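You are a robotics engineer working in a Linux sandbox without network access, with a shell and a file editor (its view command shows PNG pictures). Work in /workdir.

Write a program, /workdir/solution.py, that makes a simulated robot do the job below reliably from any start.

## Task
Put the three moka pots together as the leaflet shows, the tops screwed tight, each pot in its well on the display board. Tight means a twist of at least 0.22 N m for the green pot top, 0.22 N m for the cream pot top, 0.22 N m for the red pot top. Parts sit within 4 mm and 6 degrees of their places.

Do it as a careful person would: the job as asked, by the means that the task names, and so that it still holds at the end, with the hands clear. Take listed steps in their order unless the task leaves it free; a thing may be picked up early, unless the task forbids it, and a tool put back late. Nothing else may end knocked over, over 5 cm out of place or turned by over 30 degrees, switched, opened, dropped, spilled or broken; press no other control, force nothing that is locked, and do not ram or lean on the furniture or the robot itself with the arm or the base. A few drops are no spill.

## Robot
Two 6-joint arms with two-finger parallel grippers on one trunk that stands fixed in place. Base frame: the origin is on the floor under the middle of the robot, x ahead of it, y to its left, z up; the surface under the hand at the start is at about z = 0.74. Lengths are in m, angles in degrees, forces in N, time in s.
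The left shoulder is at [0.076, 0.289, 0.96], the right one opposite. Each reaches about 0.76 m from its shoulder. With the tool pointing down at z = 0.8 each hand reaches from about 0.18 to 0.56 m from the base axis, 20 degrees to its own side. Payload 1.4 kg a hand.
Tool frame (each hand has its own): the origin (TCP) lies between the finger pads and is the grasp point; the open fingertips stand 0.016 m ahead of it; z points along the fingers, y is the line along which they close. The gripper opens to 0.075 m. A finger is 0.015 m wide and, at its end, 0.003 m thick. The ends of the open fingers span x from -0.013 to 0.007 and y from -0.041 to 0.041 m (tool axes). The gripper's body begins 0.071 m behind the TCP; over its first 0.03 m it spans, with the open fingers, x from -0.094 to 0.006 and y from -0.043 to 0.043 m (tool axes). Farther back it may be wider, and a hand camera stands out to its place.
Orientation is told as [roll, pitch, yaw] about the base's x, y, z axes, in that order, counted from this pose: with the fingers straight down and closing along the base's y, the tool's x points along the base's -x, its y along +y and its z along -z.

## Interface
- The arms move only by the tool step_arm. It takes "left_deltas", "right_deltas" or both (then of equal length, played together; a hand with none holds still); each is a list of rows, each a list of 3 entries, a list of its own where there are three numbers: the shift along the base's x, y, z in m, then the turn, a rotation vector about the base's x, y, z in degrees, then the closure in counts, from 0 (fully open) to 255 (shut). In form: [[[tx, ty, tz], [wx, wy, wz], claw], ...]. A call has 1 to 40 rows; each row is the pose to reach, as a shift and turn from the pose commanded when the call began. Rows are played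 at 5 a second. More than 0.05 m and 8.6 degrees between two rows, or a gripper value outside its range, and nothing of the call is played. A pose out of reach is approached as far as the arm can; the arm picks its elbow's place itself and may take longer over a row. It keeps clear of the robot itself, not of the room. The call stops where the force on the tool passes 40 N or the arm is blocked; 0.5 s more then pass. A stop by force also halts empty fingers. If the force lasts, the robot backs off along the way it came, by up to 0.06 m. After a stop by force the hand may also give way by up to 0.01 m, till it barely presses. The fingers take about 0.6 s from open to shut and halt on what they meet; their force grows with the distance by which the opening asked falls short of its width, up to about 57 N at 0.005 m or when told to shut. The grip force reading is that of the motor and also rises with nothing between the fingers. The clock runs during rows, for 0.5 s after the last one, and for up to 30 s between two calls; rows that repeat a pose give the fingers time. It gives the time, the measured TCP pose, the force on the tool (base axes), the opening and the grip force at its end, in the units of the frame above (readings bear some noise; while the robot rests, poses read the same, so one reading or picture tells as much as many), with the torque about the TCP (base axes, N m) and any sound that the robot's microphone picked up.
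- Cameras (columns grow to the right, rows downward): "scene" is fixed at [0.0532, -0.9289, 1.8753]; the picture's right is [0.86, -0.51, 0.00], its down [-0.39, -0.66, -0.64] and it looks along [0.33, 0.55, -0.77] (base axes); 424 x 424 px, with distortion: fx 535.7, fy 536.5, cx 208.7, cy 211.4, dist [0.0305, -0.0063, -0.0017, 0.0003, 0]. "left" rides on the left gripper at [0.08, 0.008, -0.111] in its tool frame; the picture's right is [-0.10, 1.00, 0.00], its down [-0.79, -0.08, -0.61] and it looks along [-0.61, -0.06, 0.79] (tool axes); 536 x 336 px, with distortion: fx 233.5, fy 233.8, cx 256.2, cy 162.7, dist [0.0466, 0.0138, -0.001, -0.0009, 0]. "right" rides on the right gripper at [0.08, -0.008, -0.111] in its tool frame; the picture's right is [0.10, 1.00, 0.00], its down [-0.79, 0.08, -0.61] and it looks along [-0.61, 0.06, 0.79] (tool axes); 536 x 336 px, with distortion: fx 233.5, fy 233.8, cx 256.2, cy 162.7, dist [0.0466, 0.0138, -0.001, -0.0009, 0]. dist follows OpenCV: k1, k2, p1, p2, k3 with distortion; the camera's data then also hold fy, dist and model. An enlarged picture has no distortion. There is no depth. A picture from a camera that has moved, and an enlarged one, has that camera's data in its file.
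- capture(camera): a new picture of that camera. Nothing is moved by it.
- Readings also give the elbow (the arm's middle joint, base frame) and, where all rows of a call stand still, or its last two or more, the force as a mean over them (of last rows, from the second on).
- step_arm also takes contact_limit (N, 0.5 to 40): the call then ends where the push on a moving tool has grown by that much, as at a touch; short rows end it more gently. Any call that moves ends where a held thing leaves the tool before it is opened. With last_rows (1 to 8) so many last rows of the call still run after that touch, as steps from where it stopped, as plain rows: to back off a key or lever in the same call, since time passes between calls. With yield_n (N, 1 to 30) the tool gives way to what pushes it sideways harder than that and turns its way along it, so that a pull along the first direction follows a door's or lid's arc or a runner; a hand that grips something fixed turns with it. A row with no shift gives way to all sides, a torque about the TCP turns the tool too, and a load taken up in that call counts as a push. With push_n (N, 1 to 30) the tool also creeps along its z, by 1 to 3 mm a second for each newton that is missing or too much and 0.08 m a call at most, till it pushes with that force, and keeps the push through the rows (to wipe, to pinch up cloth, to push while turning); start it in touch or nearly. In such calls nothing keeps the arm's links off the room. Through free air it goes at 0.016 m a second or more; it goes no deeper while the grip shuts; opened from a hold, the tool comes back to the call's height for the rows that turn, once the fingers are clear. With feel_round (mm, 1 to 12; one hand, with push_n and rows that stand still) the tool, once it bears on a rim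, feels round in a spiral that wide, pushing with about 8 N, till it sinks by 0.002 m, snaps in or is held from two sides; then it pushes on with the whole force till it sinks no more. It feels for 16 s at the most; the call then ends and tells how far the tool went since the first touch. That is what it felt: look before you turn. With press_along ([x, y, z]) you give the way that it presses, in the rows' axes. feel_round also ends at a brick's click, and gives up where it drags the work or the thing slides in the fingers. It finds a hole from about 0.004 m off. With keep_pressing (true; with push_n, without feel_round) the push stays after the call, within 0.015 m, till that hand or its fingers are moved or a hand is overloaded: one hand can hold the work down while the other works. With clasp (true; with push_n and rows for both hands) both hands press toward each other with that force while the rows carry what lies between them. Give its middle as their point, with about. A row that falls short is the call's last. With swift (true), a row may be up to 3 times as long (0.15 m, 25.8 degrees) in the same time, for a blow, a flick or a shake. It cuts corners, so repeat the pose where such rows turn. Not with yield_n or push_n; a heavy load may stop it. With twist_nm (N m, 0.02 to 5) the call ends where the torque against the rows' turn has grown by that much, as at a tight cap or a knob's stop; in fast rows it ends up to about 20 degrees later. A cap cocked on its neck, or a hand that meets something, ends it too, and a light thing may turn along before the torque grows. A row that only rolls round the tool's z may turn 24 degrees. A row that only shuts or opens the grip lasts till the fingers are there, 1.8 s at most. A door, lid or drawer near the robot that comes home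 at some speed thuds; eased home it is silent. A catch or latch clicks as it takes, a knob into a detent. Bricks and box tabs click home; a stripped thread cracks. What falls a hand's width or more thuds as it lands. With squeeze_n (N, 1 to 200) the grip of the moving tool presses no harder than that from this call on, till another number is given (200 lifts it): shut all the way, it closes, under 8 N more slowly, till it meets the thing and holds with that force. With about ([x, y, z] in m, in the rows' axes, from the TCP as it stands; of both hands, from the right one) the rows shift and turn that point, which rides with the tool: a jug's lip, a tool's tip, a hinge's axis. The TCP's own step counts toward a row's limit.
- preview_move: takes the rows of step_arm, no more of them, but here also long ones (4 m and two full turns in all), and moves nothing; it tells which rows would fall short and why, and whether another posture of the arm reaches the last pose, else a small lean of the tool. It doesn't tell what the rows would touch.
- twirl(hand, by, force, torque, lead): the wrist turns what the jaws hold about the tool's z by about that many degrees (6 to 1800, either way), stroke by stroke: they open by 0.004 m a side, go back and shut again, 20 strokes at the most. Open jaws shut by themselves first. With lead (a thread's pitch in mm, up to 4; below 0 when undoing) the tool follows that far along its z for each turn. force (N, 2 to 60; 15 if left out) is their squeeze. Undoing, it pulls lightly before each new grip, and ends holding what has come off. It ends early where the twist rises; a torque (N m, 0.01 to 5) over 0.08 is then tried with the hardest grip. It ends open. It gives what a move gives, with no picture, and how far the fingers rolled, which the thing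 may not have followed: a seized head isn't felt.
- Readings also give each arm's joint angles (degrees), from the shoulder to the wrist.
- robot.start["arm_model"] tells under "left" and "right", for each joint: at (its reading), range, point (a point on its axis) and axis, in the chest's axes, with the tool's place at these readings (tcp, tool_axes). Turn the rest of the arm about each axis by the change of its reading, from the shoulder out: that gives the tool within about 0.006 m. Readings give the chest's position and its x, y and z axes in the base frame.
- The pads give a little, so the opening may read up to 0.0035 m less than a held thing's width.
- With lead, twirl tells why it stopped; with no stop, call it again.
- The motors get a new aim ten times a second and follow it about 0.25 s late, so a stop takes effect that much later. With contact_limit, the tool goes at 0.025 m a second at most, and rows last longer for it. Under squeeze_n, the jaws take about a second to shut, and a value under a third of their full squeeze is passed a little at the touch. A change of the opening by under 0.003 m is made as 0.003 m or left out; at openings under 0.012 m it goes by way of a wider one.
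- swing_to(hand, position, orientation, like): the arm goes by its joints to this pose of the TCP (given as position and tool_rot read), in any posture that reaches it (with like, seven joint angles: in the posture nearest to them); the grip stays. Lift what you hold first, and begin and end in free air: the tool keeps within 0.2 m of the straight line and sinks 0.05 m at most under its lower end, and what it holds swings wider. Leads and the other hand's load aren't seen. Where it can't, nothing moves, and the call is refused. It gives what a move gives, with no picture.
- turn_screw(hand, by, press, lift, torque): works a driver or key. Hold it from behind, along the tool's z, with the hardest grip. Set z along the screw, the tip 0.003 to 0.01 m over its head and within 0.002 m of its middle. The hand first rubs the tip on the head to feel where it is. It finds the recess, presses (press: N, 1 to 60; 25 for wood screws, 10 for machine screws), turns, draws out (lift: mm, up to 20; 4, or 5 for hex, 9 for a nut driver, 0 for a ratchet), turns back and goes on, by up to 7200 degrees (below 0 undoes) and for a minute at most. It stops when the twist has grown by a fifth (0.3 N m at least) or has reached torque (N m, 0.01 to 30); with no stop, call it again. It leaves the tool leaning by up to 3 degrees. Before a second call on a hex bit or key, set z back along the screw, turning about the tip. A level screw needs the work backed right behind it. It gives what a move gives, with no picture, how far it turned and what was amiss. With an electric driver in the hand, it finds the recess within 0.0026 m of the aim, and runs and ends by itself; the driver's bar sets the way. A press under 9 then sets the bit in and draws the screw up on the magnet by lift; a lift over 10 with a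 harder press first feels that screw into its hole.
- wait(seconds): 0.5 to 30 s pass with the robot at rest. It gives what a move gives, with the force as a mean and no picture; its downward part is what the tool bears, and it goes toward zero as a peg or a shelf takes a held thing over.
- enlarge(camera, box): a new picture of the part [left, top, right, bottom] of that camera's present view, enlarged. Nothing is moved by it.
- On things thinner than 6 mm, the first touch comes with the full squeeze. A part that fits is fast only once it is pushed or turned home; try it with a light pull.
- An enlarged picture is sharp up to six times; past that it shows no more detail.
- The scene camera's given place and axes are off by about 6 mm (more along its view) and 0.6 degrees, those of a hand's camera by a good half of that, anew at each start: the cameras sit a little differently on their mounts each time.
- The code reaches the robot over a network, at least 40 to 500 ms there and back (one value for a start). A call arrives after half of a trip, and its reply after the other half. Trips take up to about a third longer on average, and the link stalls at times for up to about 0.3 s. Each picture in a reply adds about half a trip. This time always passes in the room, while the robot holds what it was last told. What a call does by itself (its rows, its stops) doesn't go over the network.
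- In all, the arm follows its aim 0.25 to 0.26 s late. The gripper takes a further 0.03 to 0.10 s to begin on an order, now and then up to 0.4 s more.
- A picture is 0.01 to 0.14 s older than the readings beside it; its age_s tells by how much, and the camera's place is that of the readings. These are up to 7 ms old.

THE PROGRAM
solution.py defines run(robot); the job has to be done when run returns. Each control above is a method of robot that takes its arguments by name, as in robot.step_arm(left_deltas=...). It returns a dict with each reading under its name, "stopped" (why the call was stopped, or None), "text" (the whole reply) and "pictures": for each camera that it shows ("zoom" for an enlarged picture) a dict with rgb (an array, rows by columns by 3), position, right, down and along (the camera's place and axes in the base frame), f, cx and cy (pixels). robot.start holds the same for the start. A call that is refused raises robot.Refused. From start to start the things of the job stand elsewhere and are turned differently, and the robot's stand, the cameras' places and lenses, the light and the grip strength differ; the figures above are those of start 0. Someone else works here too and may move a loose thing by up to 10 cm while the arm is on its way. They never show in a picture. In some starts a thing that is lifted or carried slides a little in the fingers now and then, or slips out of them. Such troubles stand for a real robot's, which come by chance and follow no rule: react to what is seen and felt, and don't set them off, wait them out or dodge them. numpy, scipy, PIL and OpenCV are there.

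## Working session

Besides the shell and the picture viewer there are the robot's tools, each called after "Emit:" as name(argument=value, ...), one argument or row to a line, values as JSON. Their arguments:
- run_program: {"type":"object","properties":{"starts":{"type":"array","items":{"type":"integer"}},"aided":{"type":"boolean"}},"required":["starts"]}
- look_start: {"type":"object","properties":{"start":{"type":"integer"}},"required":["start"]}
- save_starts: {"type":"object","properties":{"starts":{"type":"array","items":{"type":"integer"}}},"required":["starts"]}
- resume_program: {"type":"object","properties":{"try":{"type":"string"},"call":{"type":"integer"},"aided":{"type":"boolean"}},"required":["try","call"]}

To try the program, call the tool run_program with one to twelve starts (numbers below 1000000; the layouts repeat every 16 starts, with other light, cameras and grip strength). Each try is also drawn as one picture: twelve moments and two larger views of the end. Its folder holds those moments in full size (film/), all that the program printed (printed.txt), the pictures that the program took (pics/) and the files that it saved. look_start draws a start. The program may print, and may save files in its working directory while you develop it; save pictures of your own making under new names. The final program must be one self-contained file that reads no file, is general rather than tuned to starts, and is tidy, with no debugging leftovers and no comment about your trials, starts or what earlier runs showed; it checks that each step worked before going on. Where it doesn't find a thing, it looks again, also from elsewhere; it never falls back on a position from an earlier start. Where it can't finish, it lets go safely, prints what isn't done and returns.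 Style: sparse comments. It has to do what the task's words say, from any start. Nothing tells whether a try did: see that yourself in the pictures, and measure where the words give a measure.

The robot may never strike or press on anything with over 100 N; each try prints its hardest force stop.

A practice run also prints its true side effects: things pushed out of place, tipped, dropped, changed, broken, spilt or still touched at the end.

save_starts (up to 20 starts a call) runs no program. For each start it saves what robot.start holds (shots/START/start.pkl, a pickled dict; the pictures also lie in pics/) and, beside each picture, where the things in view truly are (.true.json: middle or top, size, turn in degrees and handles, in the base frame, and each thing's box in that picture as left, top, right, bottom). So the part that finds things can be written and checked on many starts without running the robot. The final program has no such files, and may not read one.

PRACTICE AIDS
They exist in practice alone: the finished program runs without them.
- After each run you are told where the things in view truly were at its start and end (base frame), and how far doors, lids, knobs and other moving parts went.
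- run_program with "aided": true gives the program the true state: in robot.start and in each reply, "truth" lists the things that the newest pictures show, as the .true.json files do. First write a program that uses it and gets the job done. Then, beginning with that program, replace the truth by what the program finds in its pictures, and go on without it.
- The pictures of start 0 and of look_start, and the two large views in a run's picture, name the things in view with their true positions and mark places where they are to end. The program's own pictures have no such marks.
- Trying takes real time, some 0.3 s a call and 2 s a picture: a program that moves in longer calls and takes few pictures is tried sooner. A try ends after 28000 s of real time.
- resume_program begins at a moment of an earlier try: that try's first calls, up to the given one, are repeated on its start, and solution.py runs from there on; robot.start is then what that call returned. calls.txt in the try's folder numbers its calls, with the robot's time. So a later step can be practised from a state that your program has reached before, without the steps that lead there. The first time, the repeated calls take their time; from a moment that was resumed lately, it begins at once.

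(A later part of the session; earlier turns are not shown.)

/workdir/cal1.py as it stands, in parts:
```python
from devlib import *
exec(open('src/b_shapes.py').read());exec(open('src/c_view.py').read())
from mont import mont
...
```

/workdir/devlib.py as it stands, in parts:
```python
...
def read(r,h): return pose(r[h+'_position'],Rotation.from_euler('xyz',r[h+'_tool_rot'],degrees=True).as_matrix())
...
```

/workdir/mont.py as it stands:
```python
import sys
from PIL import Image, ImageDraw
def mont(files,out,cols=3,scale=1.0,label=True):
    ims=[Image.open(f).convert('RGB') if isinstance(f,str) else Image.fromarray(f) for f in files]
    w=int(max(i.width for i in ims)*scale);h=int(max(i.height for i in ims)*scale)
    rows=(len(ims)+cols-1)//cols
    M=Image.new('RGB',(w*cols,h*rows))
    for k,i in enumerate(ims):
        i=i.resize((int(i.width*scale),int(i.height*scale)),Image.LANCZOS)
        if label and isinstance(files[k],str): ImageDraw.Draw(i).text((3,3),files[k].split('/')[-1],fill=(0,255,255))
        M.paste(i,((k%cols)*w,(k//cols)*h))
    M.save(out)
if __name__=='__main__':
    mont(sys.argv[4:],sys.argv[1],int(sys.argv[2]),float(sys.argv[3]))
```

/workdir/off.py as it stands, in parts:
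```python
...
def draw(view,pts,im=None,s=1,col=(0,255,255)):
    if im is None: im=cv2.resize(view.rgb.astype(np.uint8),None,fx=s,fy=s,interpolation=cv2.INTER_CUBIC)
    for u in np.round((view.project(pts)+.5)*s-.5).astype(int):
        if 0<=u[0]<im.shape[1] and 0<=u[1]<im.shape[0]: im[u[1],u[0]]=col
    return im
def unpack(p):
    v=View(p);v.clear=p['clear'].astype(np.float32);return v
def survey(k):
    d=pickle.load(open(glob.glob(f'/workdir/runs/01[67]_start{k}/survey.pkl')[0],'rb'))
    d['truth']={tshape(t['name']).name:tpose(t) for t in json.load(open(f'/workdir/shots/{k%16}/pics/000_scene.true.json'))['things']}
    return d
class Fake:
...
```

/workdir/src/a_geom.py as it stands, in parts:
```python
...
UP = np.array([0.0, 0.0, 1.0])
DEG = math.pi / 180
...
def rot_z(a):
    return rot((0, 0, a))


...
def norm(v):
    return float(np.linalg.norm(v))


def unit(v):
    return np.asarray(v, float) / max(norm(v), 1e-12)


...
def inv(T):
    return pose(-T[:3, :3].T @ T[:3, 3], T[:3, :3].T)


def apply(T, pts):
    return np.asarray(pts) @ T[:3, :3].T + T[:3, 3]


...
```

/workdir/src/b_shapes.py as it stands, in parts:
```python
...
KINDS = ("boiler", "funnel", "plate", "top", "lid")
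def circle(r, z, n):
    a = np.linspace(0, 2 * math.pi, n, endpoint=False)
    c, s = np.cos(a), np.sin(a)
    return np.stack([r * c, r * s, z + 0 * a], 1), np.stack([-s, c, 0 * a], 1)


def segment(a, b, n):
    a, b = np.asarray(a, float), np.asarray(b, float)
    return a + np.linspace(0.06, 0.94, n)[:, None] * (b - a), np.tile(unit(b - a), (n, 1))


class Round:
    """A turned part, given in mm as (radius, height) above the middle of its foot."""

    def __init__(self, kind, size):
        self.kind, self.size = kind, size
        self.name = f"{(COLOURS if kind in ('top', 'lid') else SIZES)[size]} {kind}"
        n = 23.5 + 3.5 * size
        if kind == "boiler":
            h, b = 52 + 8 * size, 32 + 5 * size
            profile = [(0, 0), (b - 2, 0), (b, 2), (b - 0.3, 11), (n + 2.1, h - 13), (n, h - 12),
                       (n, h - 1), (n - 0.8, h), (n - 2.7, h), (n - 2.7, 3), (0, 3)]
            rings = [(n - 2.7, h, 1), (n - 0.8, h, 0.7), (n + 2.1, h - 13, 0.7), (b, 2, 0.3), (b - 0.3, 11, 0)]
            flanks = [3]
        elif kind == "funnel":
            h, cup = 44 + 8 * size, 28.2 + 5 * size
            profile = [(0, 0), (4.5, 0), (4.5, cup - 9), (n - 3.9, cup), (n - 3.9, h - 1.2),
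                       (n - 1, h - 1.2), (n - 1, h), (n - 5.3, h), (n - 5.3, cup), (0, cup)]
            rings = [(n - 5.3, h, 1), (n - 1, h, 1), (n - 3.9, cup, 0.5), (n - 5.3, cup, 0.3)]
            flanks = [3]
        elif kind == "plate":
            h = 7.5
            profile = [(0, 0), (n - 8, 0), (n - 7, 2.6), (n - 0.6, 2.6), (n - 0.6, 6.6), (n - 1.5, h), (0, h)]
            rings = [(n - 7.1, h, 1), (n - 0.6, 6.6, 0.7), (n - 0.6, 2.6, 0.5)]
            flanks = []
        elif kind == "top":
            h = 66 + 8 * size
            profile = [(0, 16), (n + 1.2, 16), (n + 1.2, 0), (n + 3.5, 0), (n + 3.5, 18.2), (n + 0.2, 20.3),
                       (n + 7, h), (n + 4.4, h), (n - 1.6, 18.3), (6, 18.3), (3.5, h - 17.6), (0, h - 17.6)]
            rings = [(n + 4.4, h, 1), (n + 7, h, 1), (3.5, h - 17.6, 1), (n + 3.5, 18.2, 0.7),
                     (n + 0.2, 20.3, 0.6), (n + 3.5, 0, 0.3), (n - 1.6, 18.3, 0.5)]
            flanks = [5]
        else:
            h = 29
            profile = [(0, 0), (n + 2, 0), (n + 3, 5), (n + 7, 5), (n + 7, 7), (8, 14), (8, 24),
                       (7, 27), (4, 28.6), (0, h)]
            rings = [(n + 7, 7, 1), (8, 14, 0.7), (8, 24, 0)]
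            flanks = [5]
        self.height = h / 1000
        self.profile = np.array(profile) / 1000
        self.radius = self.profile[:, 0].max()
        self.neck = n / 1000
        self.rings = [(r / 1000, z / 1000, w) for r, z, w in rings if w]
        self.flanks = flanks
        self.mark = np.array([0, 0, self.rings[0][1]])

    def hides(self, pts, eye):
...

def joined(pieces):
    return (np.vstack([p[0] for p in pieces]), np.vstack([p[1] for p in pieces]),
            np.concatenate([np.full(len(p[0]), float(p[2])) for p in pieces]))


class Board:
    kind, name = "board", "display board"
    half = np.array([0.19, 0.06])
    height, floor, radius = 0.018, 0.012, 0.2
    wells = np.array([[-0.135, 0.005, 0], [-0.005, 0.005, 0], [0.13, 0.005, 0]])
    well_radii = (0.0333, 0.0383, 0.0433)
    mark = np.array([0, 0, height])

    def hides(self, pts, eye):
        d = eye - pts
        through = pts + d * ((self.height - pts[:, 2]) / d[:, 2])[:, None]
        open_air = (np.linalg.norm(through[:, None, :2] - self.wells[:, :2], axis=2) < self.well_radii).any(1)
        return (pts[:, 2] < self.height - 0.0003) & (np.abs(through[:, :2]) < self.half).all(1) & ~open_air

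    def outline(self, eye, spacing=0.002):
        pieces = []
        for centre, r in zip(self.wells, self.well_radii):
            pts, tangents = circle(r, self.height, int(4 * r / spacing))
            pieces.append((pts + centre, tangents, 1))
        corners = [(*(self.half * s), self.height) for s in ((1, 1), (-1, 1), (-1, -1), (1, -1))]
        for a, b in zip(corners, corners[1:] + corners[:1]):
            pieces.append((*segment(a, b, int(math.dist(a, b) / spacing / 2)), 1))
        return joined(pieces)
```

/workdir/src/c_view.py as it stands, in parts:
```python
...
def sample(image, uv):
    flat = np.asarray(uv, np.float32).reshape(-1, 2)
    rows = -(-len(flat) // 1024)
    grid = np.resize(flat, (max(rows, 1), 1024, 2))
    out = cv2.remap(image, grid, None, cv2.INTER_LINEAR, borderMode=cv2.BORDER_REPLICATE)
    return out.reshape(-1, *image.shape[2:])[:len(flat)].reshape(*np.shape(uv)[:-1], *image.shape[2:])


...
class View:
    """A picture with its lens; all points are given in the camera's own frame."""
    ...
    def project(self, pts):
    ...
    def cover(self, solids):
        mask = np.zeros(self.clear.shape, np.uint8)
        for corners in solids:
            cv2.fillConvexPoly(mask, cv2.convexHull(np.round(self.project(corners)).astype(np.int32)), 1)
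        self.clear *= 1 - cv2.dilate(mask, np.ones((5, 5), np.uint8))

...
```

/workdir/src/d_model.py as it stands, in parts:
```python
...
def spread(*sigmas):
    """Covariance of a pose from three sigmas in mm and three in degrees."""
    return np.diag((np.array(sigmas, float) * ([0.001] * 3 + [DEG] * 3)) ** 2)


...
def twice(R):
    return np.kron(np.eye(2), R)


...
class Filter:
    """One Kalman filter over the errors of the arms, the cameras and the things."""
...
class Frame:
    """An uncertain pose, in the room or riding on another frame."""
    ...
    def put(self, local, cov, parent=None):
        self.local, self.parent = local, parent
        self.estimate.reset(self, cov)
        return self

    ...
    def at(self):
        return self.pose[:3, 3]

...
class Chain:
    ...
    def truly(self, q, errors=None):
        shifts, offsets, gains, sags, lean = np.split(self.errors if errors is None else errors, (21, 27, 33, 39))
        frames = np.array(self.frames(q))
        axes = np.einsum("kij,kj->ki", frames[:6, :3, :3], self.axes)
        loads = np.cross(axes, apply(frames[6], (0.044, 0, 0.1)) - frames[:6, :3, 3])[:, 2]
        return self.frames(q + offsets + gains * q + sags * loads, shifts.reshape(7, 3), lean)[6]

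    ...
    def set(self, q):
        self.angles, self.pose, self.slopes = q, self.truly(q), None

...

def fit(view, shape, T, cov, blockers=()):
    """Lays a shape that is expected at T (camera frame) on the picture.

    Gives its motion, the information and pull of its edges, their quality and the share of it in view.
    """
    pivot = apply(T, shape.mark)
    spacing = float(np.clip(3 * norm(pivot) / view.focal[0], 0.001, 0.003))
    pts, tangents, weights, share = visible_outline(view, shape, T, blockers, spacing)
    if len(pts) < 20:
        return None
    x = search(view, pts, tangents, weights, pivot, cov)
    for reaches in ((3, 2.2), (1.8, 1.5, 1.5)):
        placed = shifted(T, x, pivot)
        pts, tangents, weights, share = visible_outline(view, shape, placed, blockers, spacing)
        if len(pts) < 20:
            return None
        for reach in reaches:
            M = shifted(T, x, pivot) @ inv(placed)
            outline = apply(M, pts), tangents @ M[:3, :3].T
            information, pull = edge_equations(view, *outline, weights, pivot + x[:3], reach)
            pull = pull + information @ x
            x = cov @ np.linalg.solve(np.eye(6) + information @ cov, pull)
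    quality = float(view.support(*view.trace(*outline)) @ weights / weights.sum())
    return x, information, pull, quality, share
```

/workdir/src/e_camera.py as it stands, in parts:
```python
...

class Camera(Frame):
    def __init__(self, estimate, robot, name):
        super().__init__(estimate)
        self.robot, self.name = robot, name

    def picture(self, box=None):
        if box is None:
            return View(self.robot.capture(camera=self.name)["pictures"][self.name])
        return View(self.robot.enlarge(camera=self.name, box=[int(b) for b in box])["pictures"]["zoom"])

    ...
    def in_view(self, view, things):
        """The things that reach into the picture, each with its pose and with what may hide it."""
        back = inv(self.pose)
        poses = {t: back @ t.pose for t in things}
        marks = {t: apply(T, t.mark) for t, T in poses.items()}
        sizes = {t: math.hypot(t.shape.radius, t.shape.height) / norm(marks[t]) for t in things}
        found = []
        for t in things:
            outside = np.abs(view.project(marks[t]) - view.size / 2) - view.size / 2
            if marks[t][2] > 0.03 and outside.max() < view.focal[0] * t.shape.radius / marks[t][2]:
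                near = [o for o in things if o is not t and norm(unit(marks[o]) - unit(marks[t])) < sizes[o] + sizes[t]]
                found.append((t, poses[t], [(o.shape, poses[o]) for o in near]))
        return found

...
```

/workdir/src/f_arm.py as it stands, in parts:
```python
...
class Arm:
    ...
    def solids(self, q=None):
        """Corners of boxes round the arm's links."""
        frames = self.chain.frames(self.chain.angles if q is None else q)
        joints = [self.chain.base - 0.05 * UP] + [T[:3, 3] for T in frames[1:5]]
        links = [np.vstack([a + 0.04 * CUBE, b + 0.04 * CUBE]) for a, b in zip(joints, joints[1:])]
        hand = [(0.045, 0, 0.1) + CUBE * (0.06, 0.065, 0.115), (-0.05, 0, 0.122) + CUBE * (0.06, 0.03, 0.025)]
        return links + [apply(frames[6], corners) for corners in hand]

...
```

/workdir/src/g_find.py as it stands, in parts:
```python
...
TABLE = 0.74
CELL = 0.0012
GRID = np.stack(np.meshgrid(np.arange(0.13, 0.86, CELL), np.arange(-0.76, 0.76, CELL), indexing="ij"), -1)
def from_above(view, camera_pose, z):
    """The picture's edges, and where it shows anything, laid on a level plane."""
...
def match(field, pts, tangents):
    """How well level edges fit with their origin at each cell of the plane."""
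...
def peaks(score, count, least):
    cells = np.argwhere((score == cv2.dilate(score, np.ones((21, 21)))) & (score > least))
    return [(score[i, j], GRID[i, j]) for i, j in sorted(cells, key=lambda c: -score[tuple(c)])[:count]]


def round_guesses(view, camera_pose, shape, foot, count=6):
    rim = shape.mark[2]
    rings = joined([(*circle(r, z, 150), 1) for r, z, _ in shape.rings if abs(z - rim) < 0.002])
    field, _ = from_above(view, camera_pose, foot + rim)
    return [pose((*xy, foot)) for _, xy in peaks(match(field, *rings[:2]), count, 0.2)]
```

```bash
cd /workdir && python - <<'E'
s=open('src/b_shapes.py').read()
s=s.replace('''def joined(pieces):
    return (np.vstack([p[0] for p in pieces]), np.vstack([p[1] for p in pieces]),
            np.concatenate([np.full(len(p[0]), float(p[2])) for p in pieces]))


''','')
s=s.replace('''class Round:''','''def polygon(corners, spacing):
    return [(*segment(a, b, int(math.dist(a, b) / spacing)), 1) for a, b in zip(corners, corners[1:] + corners[:1])]


def joined(pieces):
    return (np.vstack([p[0] for p in pieces]), np.vstack([p[1] for p in pieces]),
            np.concatenate([np.full(len(p[0]), float(p[2])) for p in pieces]))


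class Round:''')
s=s.replace('''        for a, b in zip(corners, corners[1:] + corners[:1]):
            pieces.append((*segment(a, b, int(math.dist(a, b) / spacing / 2)), 1))
        return joined(pieces)
''','''        return joined(pieces + polygon(corners, 2 * spacing))


class Leaflet:
    """The slanted card; its origin is the middle of its lower edge."""

    kind, name = "leaflet", "leaflet"
    half, lean, depth, height, radius = 0.21, 0.15, 0.193, 0.265, 0.25
    mark = np.array([lean, 0, height]) / 2
    facing = unit((-height, 0, lean))

    def corners(self, margin=0.0):
        ends = [self.mark + s * (norm(self.mark) + margin) * unit(self.mark) for s in (-1, -1, 1, 1)]
        return [end + (0, s * (self.half + margin), 0) for end, s in zip(ends, (-1, 1, 1, -1))]

    def hides(self, pts, eye):
        s = (pts @ self.facing) / ((pts - eye) @ self.facing)
        through = pts + s[:, None] * (eye - pts)
        return (s > 0) & (s < 1) & (np.abs(through[:, 1]) < self.half) & (through[:, 2] < self.height)

    def outline(self, eye, spacing=0.002):
        pts, tangents, weights = joined(polygon(self.corners(), 3 * spacing))
        return pts, tangents, 0.3 * weights
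''')
open('src/b_shapes.py','w').write(s)
s=open('src/g_find.py').read()
s=s[:s.index('def round_guesses')]+'''class Shot:
    """A picture, and where its camera was as far as is known by now."""

    def __init__(self, view, camera):
        self.view, self.camera = view, camera
        self.angles = None if camera.parent is None else camera.parent.angles

    @property
    def pose(self):
        return self.camera.local if self.angles is None else self.camera.parent.truly(self.angles) @ self.camera.local

    def observe(self, things):
        chain = self.camera.parent
        if chain is None:
            return self.camera.observe(self.view, things)
        present = chain.angles
        chain.set(self.angles)
        sights = self.camera.observe(self.view, things)
        chain.set(present)
        return sights

    def colours(self, pts):
        """The picture's colours at points of the room, and whether they are in view."""
        seen = apply(inv(self.pose), pts)
        uv = self.view.project(seen)
        return sample(self.view.smooth, uv), (sample(self.view.clear, uv) > 0.99) & (seen[..., 2] > 0.02)


def right_colour(shot, shape, T):
    eye = apply(inv(T), shot.pose[:3, 3])
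    for pts, wanted in shape.patches:
        colours, seen = shot.colours(apply(T, pts))
        seen &= ~shape.hides(pts, eye)
        if seen.sum() > 5:
            r, g, b = np.median(colours[seen], 0)
            found = "green" if g > 1.05 * max(r, b) + 3 else "red" if g < 0.4 * r else "plain"
            if (max(r, g, b) > 110) if wanted == "black" else (found != wanted):
                return False
    return True


def judge(shots, shape, T, others, slack=2.0):
    """How well all the pictures bear out that the shape stands at T."""
    total, weight = 0.0, 0.3
    for shot in shots:
        back = inv(shot.pose)
        M = twice(back[:3, :3])
        mark = apply(back @ T, shape.mark)
        blockers = [(o.shape, back @ o.pose) for o in others if in_line(shape, mark, o.shape, apply(back @ o.pose, o.mark))]
        result = fit(shot.view, shape, back @ T, M @ spread(slack, slack, slack / 2, 0, 0, 0) @ M.T, blockers)
        if result is not None:
            share = result.share * min(1.0, 0.001 * shot.view.focal[0] / norm(mark))
            total += share * result.quality * (1 if right_colour(shot, shape, T) else 0.4)
            weight += share
    return total / weight


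def round_guesses(shots, shape, foot, count):
    rim = shape.mark[2]
    rings = joined([(*circle(r, z, 150), 1) for r, z, _ in shape.rings if abs(z - rim) < 0.002])
    total, weight = 0, 0.5
    for shot in shots:
        field, clear = from_above(shot.view, shot.pose, foot + rim)
        score = match(field, *rings[:2])
        total = total + 0.3 * score + 0.7 * cv2.dilate(score, None)
        weight = weight + cv2.blur(clear, (40, 40))
    return [pose((*xy, foot)) for _, xy in peaks(total / weight, count, 0.12)]


def board_guess(shots, board):
    planes = [from_above(shot.view, shot.pose, TABLE + board.height) for shot in shots]
    field = cv2.GaussianBlur(sum(p[0] for p in planes) / (sum(p[1] for p in planes) + 0.3)[..., None], (0, 0), 1)
    pts, tangents, _ = board.outline(None, 0.004)
    turns = np.array([rot_z(a) for a in np.arange(0, 360, 0.5) * DEG])
    tx, ty = np.moveaxis(tangents @ turns.transpose(0, 2, 1), 2, 0)[:2]
    guesses = []
    for well, radius in zip(board.wells, board.well_radii):
        for _, xy in peaks(match(field, *circle(radius, 0, 150)), 8, 0.05):
            cells = (((pts - well) @ turns.transpose(0, 2, 1))[..., :2] + xy - GRID[0, 0]) / CELL
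            f = sample(field, cells[..., ::-1])
            score = (f[..., 0] * (tx * tx - ty * ty) - 2 * f[..., 1] * tx * ty).mean(1)
            guesses.append((score.max(), pose((*xy, TABLE), turns[score.argmax()]) @ pose(-well)))
    return max(guesses, key=lambda g: g[0])[1] if guesses else None


def leaflet_guess(shots, leaflet):
    inner, outer = (np.vstack([segment(a, b, 10)[0] for a, b in zip(c, c[1:] + c[:1])])
                    for c in (leaflet.corners(-0.016), leaflet.corners(0.016)))
    best, steps = np.array([0.65, 0, 0]), np.array([0.015, 0.025, 3 * DEG])
    for count, band in ((12, 1), (4, 0.6), (4, 0.25)):
        grid = best + steps * np.stack(np.meshgrid(*[np.arange(-count, count + 1)] * 3), -1).reshape(-1, 3)
        turns = Rotation.from_rotvec(-grid[:, 2:] * UP).as_matrix()
        places = np.column_stack([grid[:, :2], np.full(len(grid), TABLE)])[:, None]
        score = 0
        for shot in shots:
            (a, seen_a), (b, seen_b) = (shot.colours((inner + outer + s * band * (outer - inner)) / 2 @ turns + places)
                                        for s in (-1, 1))
            score = score + (np.clip((a - b).min(2), -60, 60) * (seen_a & seen_b)).sum(1)
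        best, steps = grid[score.argmax()], steps / 3
    return pose((*best[:2], TABLE), rot_z(best[2]))
'''
open('src/g_find.py','w').write(s)
s=open('src/d_model.py').read()
s=s.replace("return x, information, pull, quality, share","return Fit(x, information, pull, quality, share)")
s=s.replace('''def fit(view''','''Fit = namedtuple("Fit", "motion information pull quality share")


def fit(view''')
open('src/d_model.py','w').write(s)
s=open('src/e_camera.py').read()
s=s.replace('''class Camera(Frame):''','''def in_line(shape, mark, other, other_mark):
    """Whether two shapes with these marks (camera frame) may overlap in a picture."""
    sizes = sum(math.hypot(s.radius, s.mark[2]) / norm(m) for s, m in ((shape, mark), (other, other_mark)))
    return norm(unit(mark) - unit(other_mark)) < sizes


class Camera(Frame):''')
s=s.replace("        sizes = {t: math.hypot(t.shape.radius, t.shape.height) / norm(marks[t]) for t in things}\n","")
s=s.replace("norm(unit(marks[o]) - unit(marks[t])) < sizes[o] + sizes[t]]","in_line(t.shape, marks[t], o.shape, marks[o])]")
open('src/e_camera.py','w').write(s)
s=open('src/b_shapes.py').read()
s=s.replace("        n = 23.5 + 3.5 * size\n","        n = 23.5 + 3.5 * size\n        paint = (\"green\", \"plain\", \"red\")[size]\n")
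s=s.replace('''(b - 0.3, 11, 0)]
            flanks = [3]''','''(b - 0.3, 11, 0)]
            flanks, patches = [3], [(n - 1.7, h, "plain")]''')
s=s.replace('''(n - 5.3, cup, 0.3)]
            flanks = [3]''','''(n - 5.3, cup, 0.3)]
            flanks, patches = [3], [(n - 3, h, "plain")]''')
s=s.replace("            flanks = []\n",'            flanks, patches = [], [(n - 4, h, "plain")]\n')
s=s.replace('''18.3, 0.5)]
            flanks = [5]''','''18.3, 0.5)]
            flanks, patches = [5], [(n + 3, h - 8, paint)]''')
s=s.replace('''(8, 24, 0)]
            flanks = [5]''','''(8, 24, 0)]
            flanks, patches = [5], [(n, 10, paint), (6, 28, "black")]''')
s=s.replace("        self.flanks = flanks\n","        self.flanks = flanks\n        self.patches = [(circle(r / 1000, z / 1000, 40)[0], colour) for r, z, colour in patches]\n")
s=s.replace(", (b - 0.3, 11, 0)]","]").replace(", (8, 24, 0)]","]").replace(" for r, z, w in rings if w]"," for r, z, w in rings]")
s=s.replace('kind, name = "board", "display board"','kind, name, patches = "board", "display board", ()').replace('kind, name = "leaflet", "leaflet"','kind, name, patches = "leaflet", "leaflet", ()')
open('src/b_shapes.py','w').write(s)
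E
cat > t4.py <<'E'
from off import *
cv2.setNumThreads(1)
FEET={'plate':(.018,),'funnel':(0,.006)}
def detect(shots,wanted,others,count):
    H=[]
    for t in wanted:
        for f in FEET.get(t.shape.kind,(0,)):
            H+=[(judge(shots,t.shape,T,others),t,T) for T in round_guesses(shots,t.shape,TABLE+f,count)]
    return sorted(H,key=lambda h:-h[0])
def assign(H):
    out={}
    for s,t,T in H:
        if t not in out and s>.35 and all(norm(T[:2,3]-U[:2,3])>.8*(t.shape.radius+o.shape.radius) for o,(_,U) in out.items()): out[t]=(s,T)
    return out
res={}
for k in map(int,sys.argv[2:]):
    d=survey(k);tr=d['truth'];E=Filter();arms={h:Arm(Fake(d['start']),E,h) for h in ('left','right')};v=unpack(d['mosaic']);t0=time.time()
    sc=Camera(E,None,'scene').put(v.given,spread(6,6,6,.5,.5,.5))
    for a,q in zip(arms.values(),d['q']): v.cover([apply(inv(v.given),c) for c in a.solids(q)])
    shots=[Shot(v,sc)]
    for h,gap,p in d['hand']:
        a=arms[h];a.camera.picture=lambda box=None:View(p);shots.append(Shot(a.picture(),a.camera))
    B,L=Frame(E,Board()),Frame(E,Leaflet());parts=[Frame(E,Round(kd,i)) for kd in KINDS for i in range(3)];line=''
    for use in (shots[:1],shots):
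        big=[]
        for t,g in ((B,board_guess),(L,leaflet_guess)):
            T=g(use,t.shape);s=judge(use,t.shape,T,[],4);line+=' %s %.2f'%(t.shape.kind[0],s)
            if s>.3: big.append(t.put(T,spread(10,10,.3,.05,.05,1.5)))
        H=detect(use,parts,big,5 if len(use)==1 else 3);A=assign(H)
        for t,(s,T) in A.items(): t.put(T,spread(10,10,2 if t.shape.kind=='funnel' else .3,.05,.05,0))
        line+=' n%d wrong %s'%(len(A),[t.shape.name for t in A if norm(t.at-tr[t.shape.name][:3,3])>.04])
        for s in shots: s.observe(big+list(A))
    err=np.array([t.at-tr[t.shape.name][:3,3] for t in [B]+list(A)])*1e3
    print(k,'%.0fs'%(time.time()-t0),line,'min %.2f'%min(s for s,_ in A.values()),'err',err.mean(0),np.abs(err-err.mean(0)).max(0),'leaf',L.at[:2]*1e3,'%.1f'%(math.atan2(L.pose[1,0],L.pose[0,0])/DEG),flush=True)
    res[k]=[(s,t.shape.name,min(tr,key=lambda n:norm(tr[n][:2,3]-T[:2,3])),min(norm(tr[n][:2,3]-T[:2,3]) for n in tr)) for s,t,T in H]
pickle.dump(res,open(sys.argv[1],'wb'))
E
export OMP_NUM_THREADS=1 OPENBLAS_NUM_THREADS=1; python t4.py tmp/r1.pkl $(seq 16 23) & python t4.py tmp/r2.pkl $(seq 24 31); wait
```

```text
16 44s  b 0.64 l 0.57 n13 wrong ['green lid'] b 0.82 l 0.54 n14 wrong [] min 0.48 err [1.55 3.45 0.13] [3.37 2.05 0.87] leaf [ 690.17 -247.11] 0.9
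24 49s  b 0.67 l 0.40 n12 wrong [] b 0.80 l 0.73 n14 wrong [] min 0.36 err [-3.66  1.41 -0.14] [1.7  1.45 0.68] leaf [592.13 -29.22] 0.9
17 47s  b 0.61 l 0.49 n13 wrong [] b 0.82 l 0.60 n14 wrong [] min 0.46 err [-2.76 -6.67  0.07] [3.68 2.46 0.92] leaf [ 639.79 -100.22] -0.9
18 34s  b 0.82 l 0.24 n12 wrong ['large boiler'] b 0.89 l 0.58 n14 wrong [] min 0.46 err [-7.01  6.38  0.13] [4.68 2.33 0.77] leaf [581.39 -50.91] 4.0
19 34s  b 0.70 l 0.43 n13 wrong [] b 0.75 l 0.61 n14 wrong [] min 0.49 err [-10.3    0.44  -0.13] [1.05 2.08 1.5 ] leaf [673.37 -88.48] 5.0Traceback (most recent call last):
  File "/workdir/t4.py", line 34, in <module>
    print(k,'%.0fs'%(time.time()-t0),line,'min %.2f'%min(s for s,_ in A.values()),'err',err.mean(0),np.abs(err-err.mean(0)).max(0),'leaf',L.at[:2]*1e3,'%.1f'%(math.atan2(L.pose[1,0],L.pose[0,0])/DEG),flush=True)
                                                                                                                                          ^^^^
  File "/workdir/src/d_model.py", line 82, in at
    return self.pose[:3, 3]
           ~~~~~~~~~^^^^^^^
TypeError: 'NoneType' object is not subscriptable
Traceback (most recent call last):
  File "/workdir/t4.py", line 34, in <module>
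    print(k,'%.0fs'%(time.time()-t0),line,'min %.2f'%min(s for s,_ in A.values()),'err',err.mean(0),np.abs(err-err.mean(0)).max(0),'leaf',L.at[:2]*1e3,'%.1f'%(math.atan2(L.pose[1,0],L.pose[0,0])/DEG),flush=True)
                                                                                                                                          ^^^^
  File "/workdir/src/d_model.py", line 82, in at
    return self.pose[:3, 3]
           ~~~~~~~~~^^^^^^^
TypeError: 'NoneType' object is not subscriptable
```

```bash
cd /workdir && cat >> off.py <<'E'
def setup(k,calib=False):
    d=survey(k);E=Filter();arms={h:Arm(Fake(d['start']),E,h) for h in ('left','right')};v=unpack(d['mosaic'])
    sc=Camera(E,None,'scene').put(v.given,spread(6,6,6,.5,.5,.5))
    for a,q in zip(arms.values(),d['q']): v.cover([apply(inv(v.given),c) for c in a.solids(q)])
    shots=[Shot(v,sc)]
    for h,gap,p in d['hand']:
        a=arms[h];a.camera.picture=lambda box=None:View(p);shots.append(Shot(a.picture(),a.camera))
    T={s.name:Frame(E,s) for s in [Board()]+[Round(kd,i) for kd in KINDS for i in range(3)]}
    if calib:
        for n,t in T.items(): t.put(d['truth'][n],spread(1,1,.3,.05,.05,.5 if t.shape.kind=='board' else 0))
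        d['sights']=[s.observe(list(T.values())) for s in shots]
    return d,E,arms,shots,T
cv2.setNumThreads(1)
E
cat > t5.py <<'E'
from off import *
C={};ims=[]
for k in range(16,32):
    d,E,arms,shots,T=setup(k,True)
    for sh,sg in zip(shots,d['sights']):
        for t,s in sg.items():
            if s.credible and s.share>.7:
                for pts,w in t.shape.patches:
                    c,seen=sh.colours(apply(t.pose,pts));seen&=~t.shape.hides(pts,apply(inv(t.pose),sh.pose[:3,3]))
                    if seen.sum()>5: C.setdefault((t.shape.kind,w),[]).append(np.median(c[seen],0))
    L=Leaflet();o=[]
    for use in (shots[:1],shots):
        P=leaflet_guess(use,L);o+=[P[:2,3]*1e3,'%.1f %.2f'%(math.atan2(P[1,0],P[0,0])/DEG,judge(use,L,P,[],4))]
    print(k,*o)
    if k==25: ims=[draw(s.view,apply(inv(s.pose)@P,L.outline(None,.001)[0])) for s in shots[1:]]
for key,c in C.items():
    c=np.array(c);p=lambda x:np.percentile(x,[0,2,50,98,100]);print(key,len(c),'g/r',p(c[:,1]/(c[:,0]+1)),'max',p(c.max(1)).round())
mont(ims,'tmp/a.png',4,.72)
E
rm tmp/a.png; python t5.py
```

```text
16 [ 690.   -247.22] -1.0 0.49 [ 688.33 -252.78] 0.3 0.62
17 [648.33 -88.89] -0.3 0.64 [645.   -94.44] 0.0 0.54
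18 [590.   -58.33] 4.0 0.47 [590.   -58.33] 3.7 0.60
19 [685.   -88.89] 4.7 0.66 [685.   -88.89] 5.0 0.68
20 [ 595.   -108.33] -1.3 0.60 [ 538.33 -113.89] -4.3 0.16
21 [ 628.33 -141.67] -2.7 0.42 [ 628.33 -150.  ] -0.3 0.39
22 [ 626.67 -208.33] 1.3 0.70 [ 628.33 -213.89] 2.7 0.48
23 [ 593.33 -105.56] 0.0 0.49 [ 591.67 -102.78] -0.3 0.70
24 [601.67 -33.33] -0.3 0.43 [593.33 -22.22] 0.3 0.72
25 [575.   -63.89] 5.7 0.51 [573.33 -72.22] 6.7 0.52
26 [ 623.33 -144.44] 4.3 0.49 [ 623.33 -141.67] 4.0 0.73
27 [621.67 -38.89] 2.7 0.44 [618.33 -44.44] 2.7 0.57
28 [596.67  27.78] 0.3 0.60 [598.33  22.22] 1.0 0.71
29 [645.   0.] 2.7 0.70 [643.33   0.  ] 2.7 0.75
30 [640.    19.44] 1.0 0.62 [638.33  13.89] 1.3 0.69
31 [638.33  72.22] 3.3 0.53 [640.    72.22] 3.0 0.58
('top', 'red') 55 g/r [0.05 0.05 0.08 0.37 0.39] max [ 94.  98. 124. 164. 165.]
('top', 'plain') 29 g/r [0.71 0.72 0.79 0.86 0.86] max [159. 160. 199. 239. 244.]
('lid', 'green') 33 g/r [1.18 1.21 1.44 1.69 1.7 ] max [137. 138. 166. 204. 206.]
('lid', 'black') 118 g/r [0.41 0.41 0.7  1.12 1.16] max [ 65.  73. 126. 178. 182.]
('boiler', 'plain') 160 g/r [0.66 0.7  0.84 0.96 0.98] max [123. 137. 189. 243. 247.]
('top', 'green') 57 g/r [0.89 0.96 2.49 2.93 2.98] max [ 34.  35.  49.  94. 109.]
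('plate', 'plain') 220 g/r [0.89 0.9  0.98 1.02 1.04] max [209. 211. 254. 255. 255.]
('lid', 'red') 55 g/r [0.24 0.26 0.34 0.64 0.71] max [195. 198. 248. 255. 255.]
('funnel', 'plain') 203 g/r [0.73 0.77 0.86 0.99 1.  ] max [150. 179. 228. 255. 255.]
('lid', 'plain') 30 g/r [0.91 0.94 1.   1.01 1.02] max [207. 208. 254. 255. 255.]
```

View /workdir/tmp/a.png

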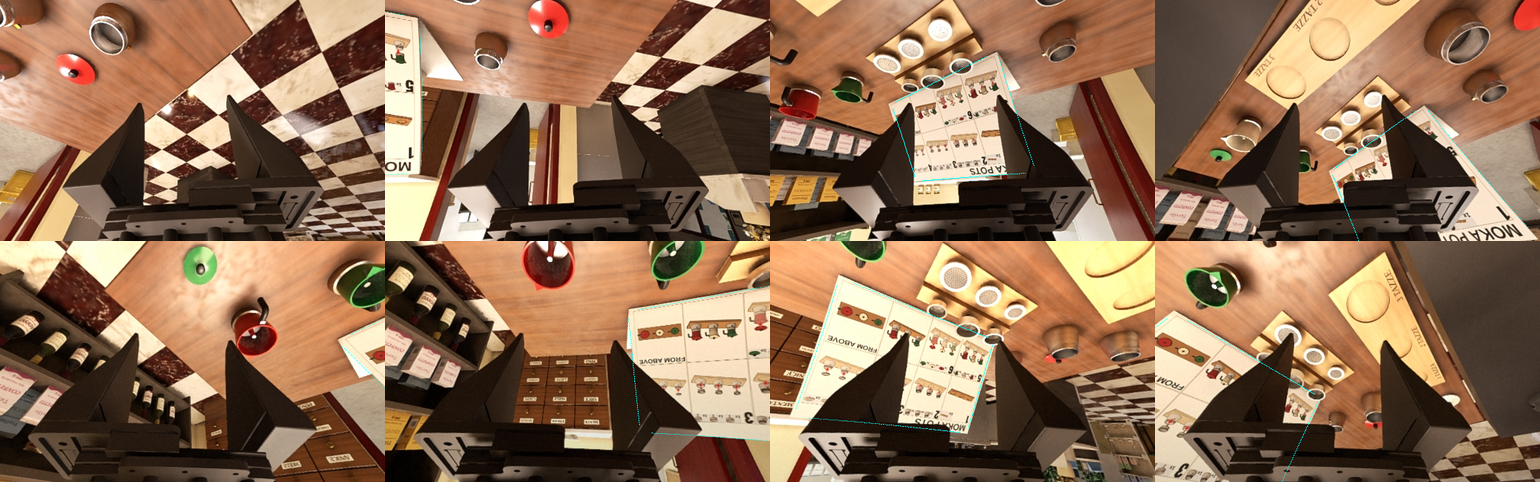

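```bash
cd /workdir && ls && wc -l src/*.py
```

```text
cal1.py
cal2.py
cal3.py
devlib.py
embed.py
exp1.py
exp2.py
exp3.py
exp4.py
exp_collect.py
exp_hand.py
exp_survey.py
exp_zoom.py
hand1.py
hand2.py
kin0.py
meas0.py
meas1.py
meas2.py
meas3.py
mk.sh
mont.py
off.py
pics
runs
shots
solution.py
src
start0
t1.py
t2.py
t2b.py
t3.py
t4.py
t5.py
tmp
xlib.py
   64 src/a_geom.py
  153 src/b_shapes.py
   27 src/b_shapes2.py
  125 src/c_view.py
  215 src/d_model.py
  103 src/e_camera.py
   93 src/f_arm.py
  138 src/g_find.py
  918 total
```

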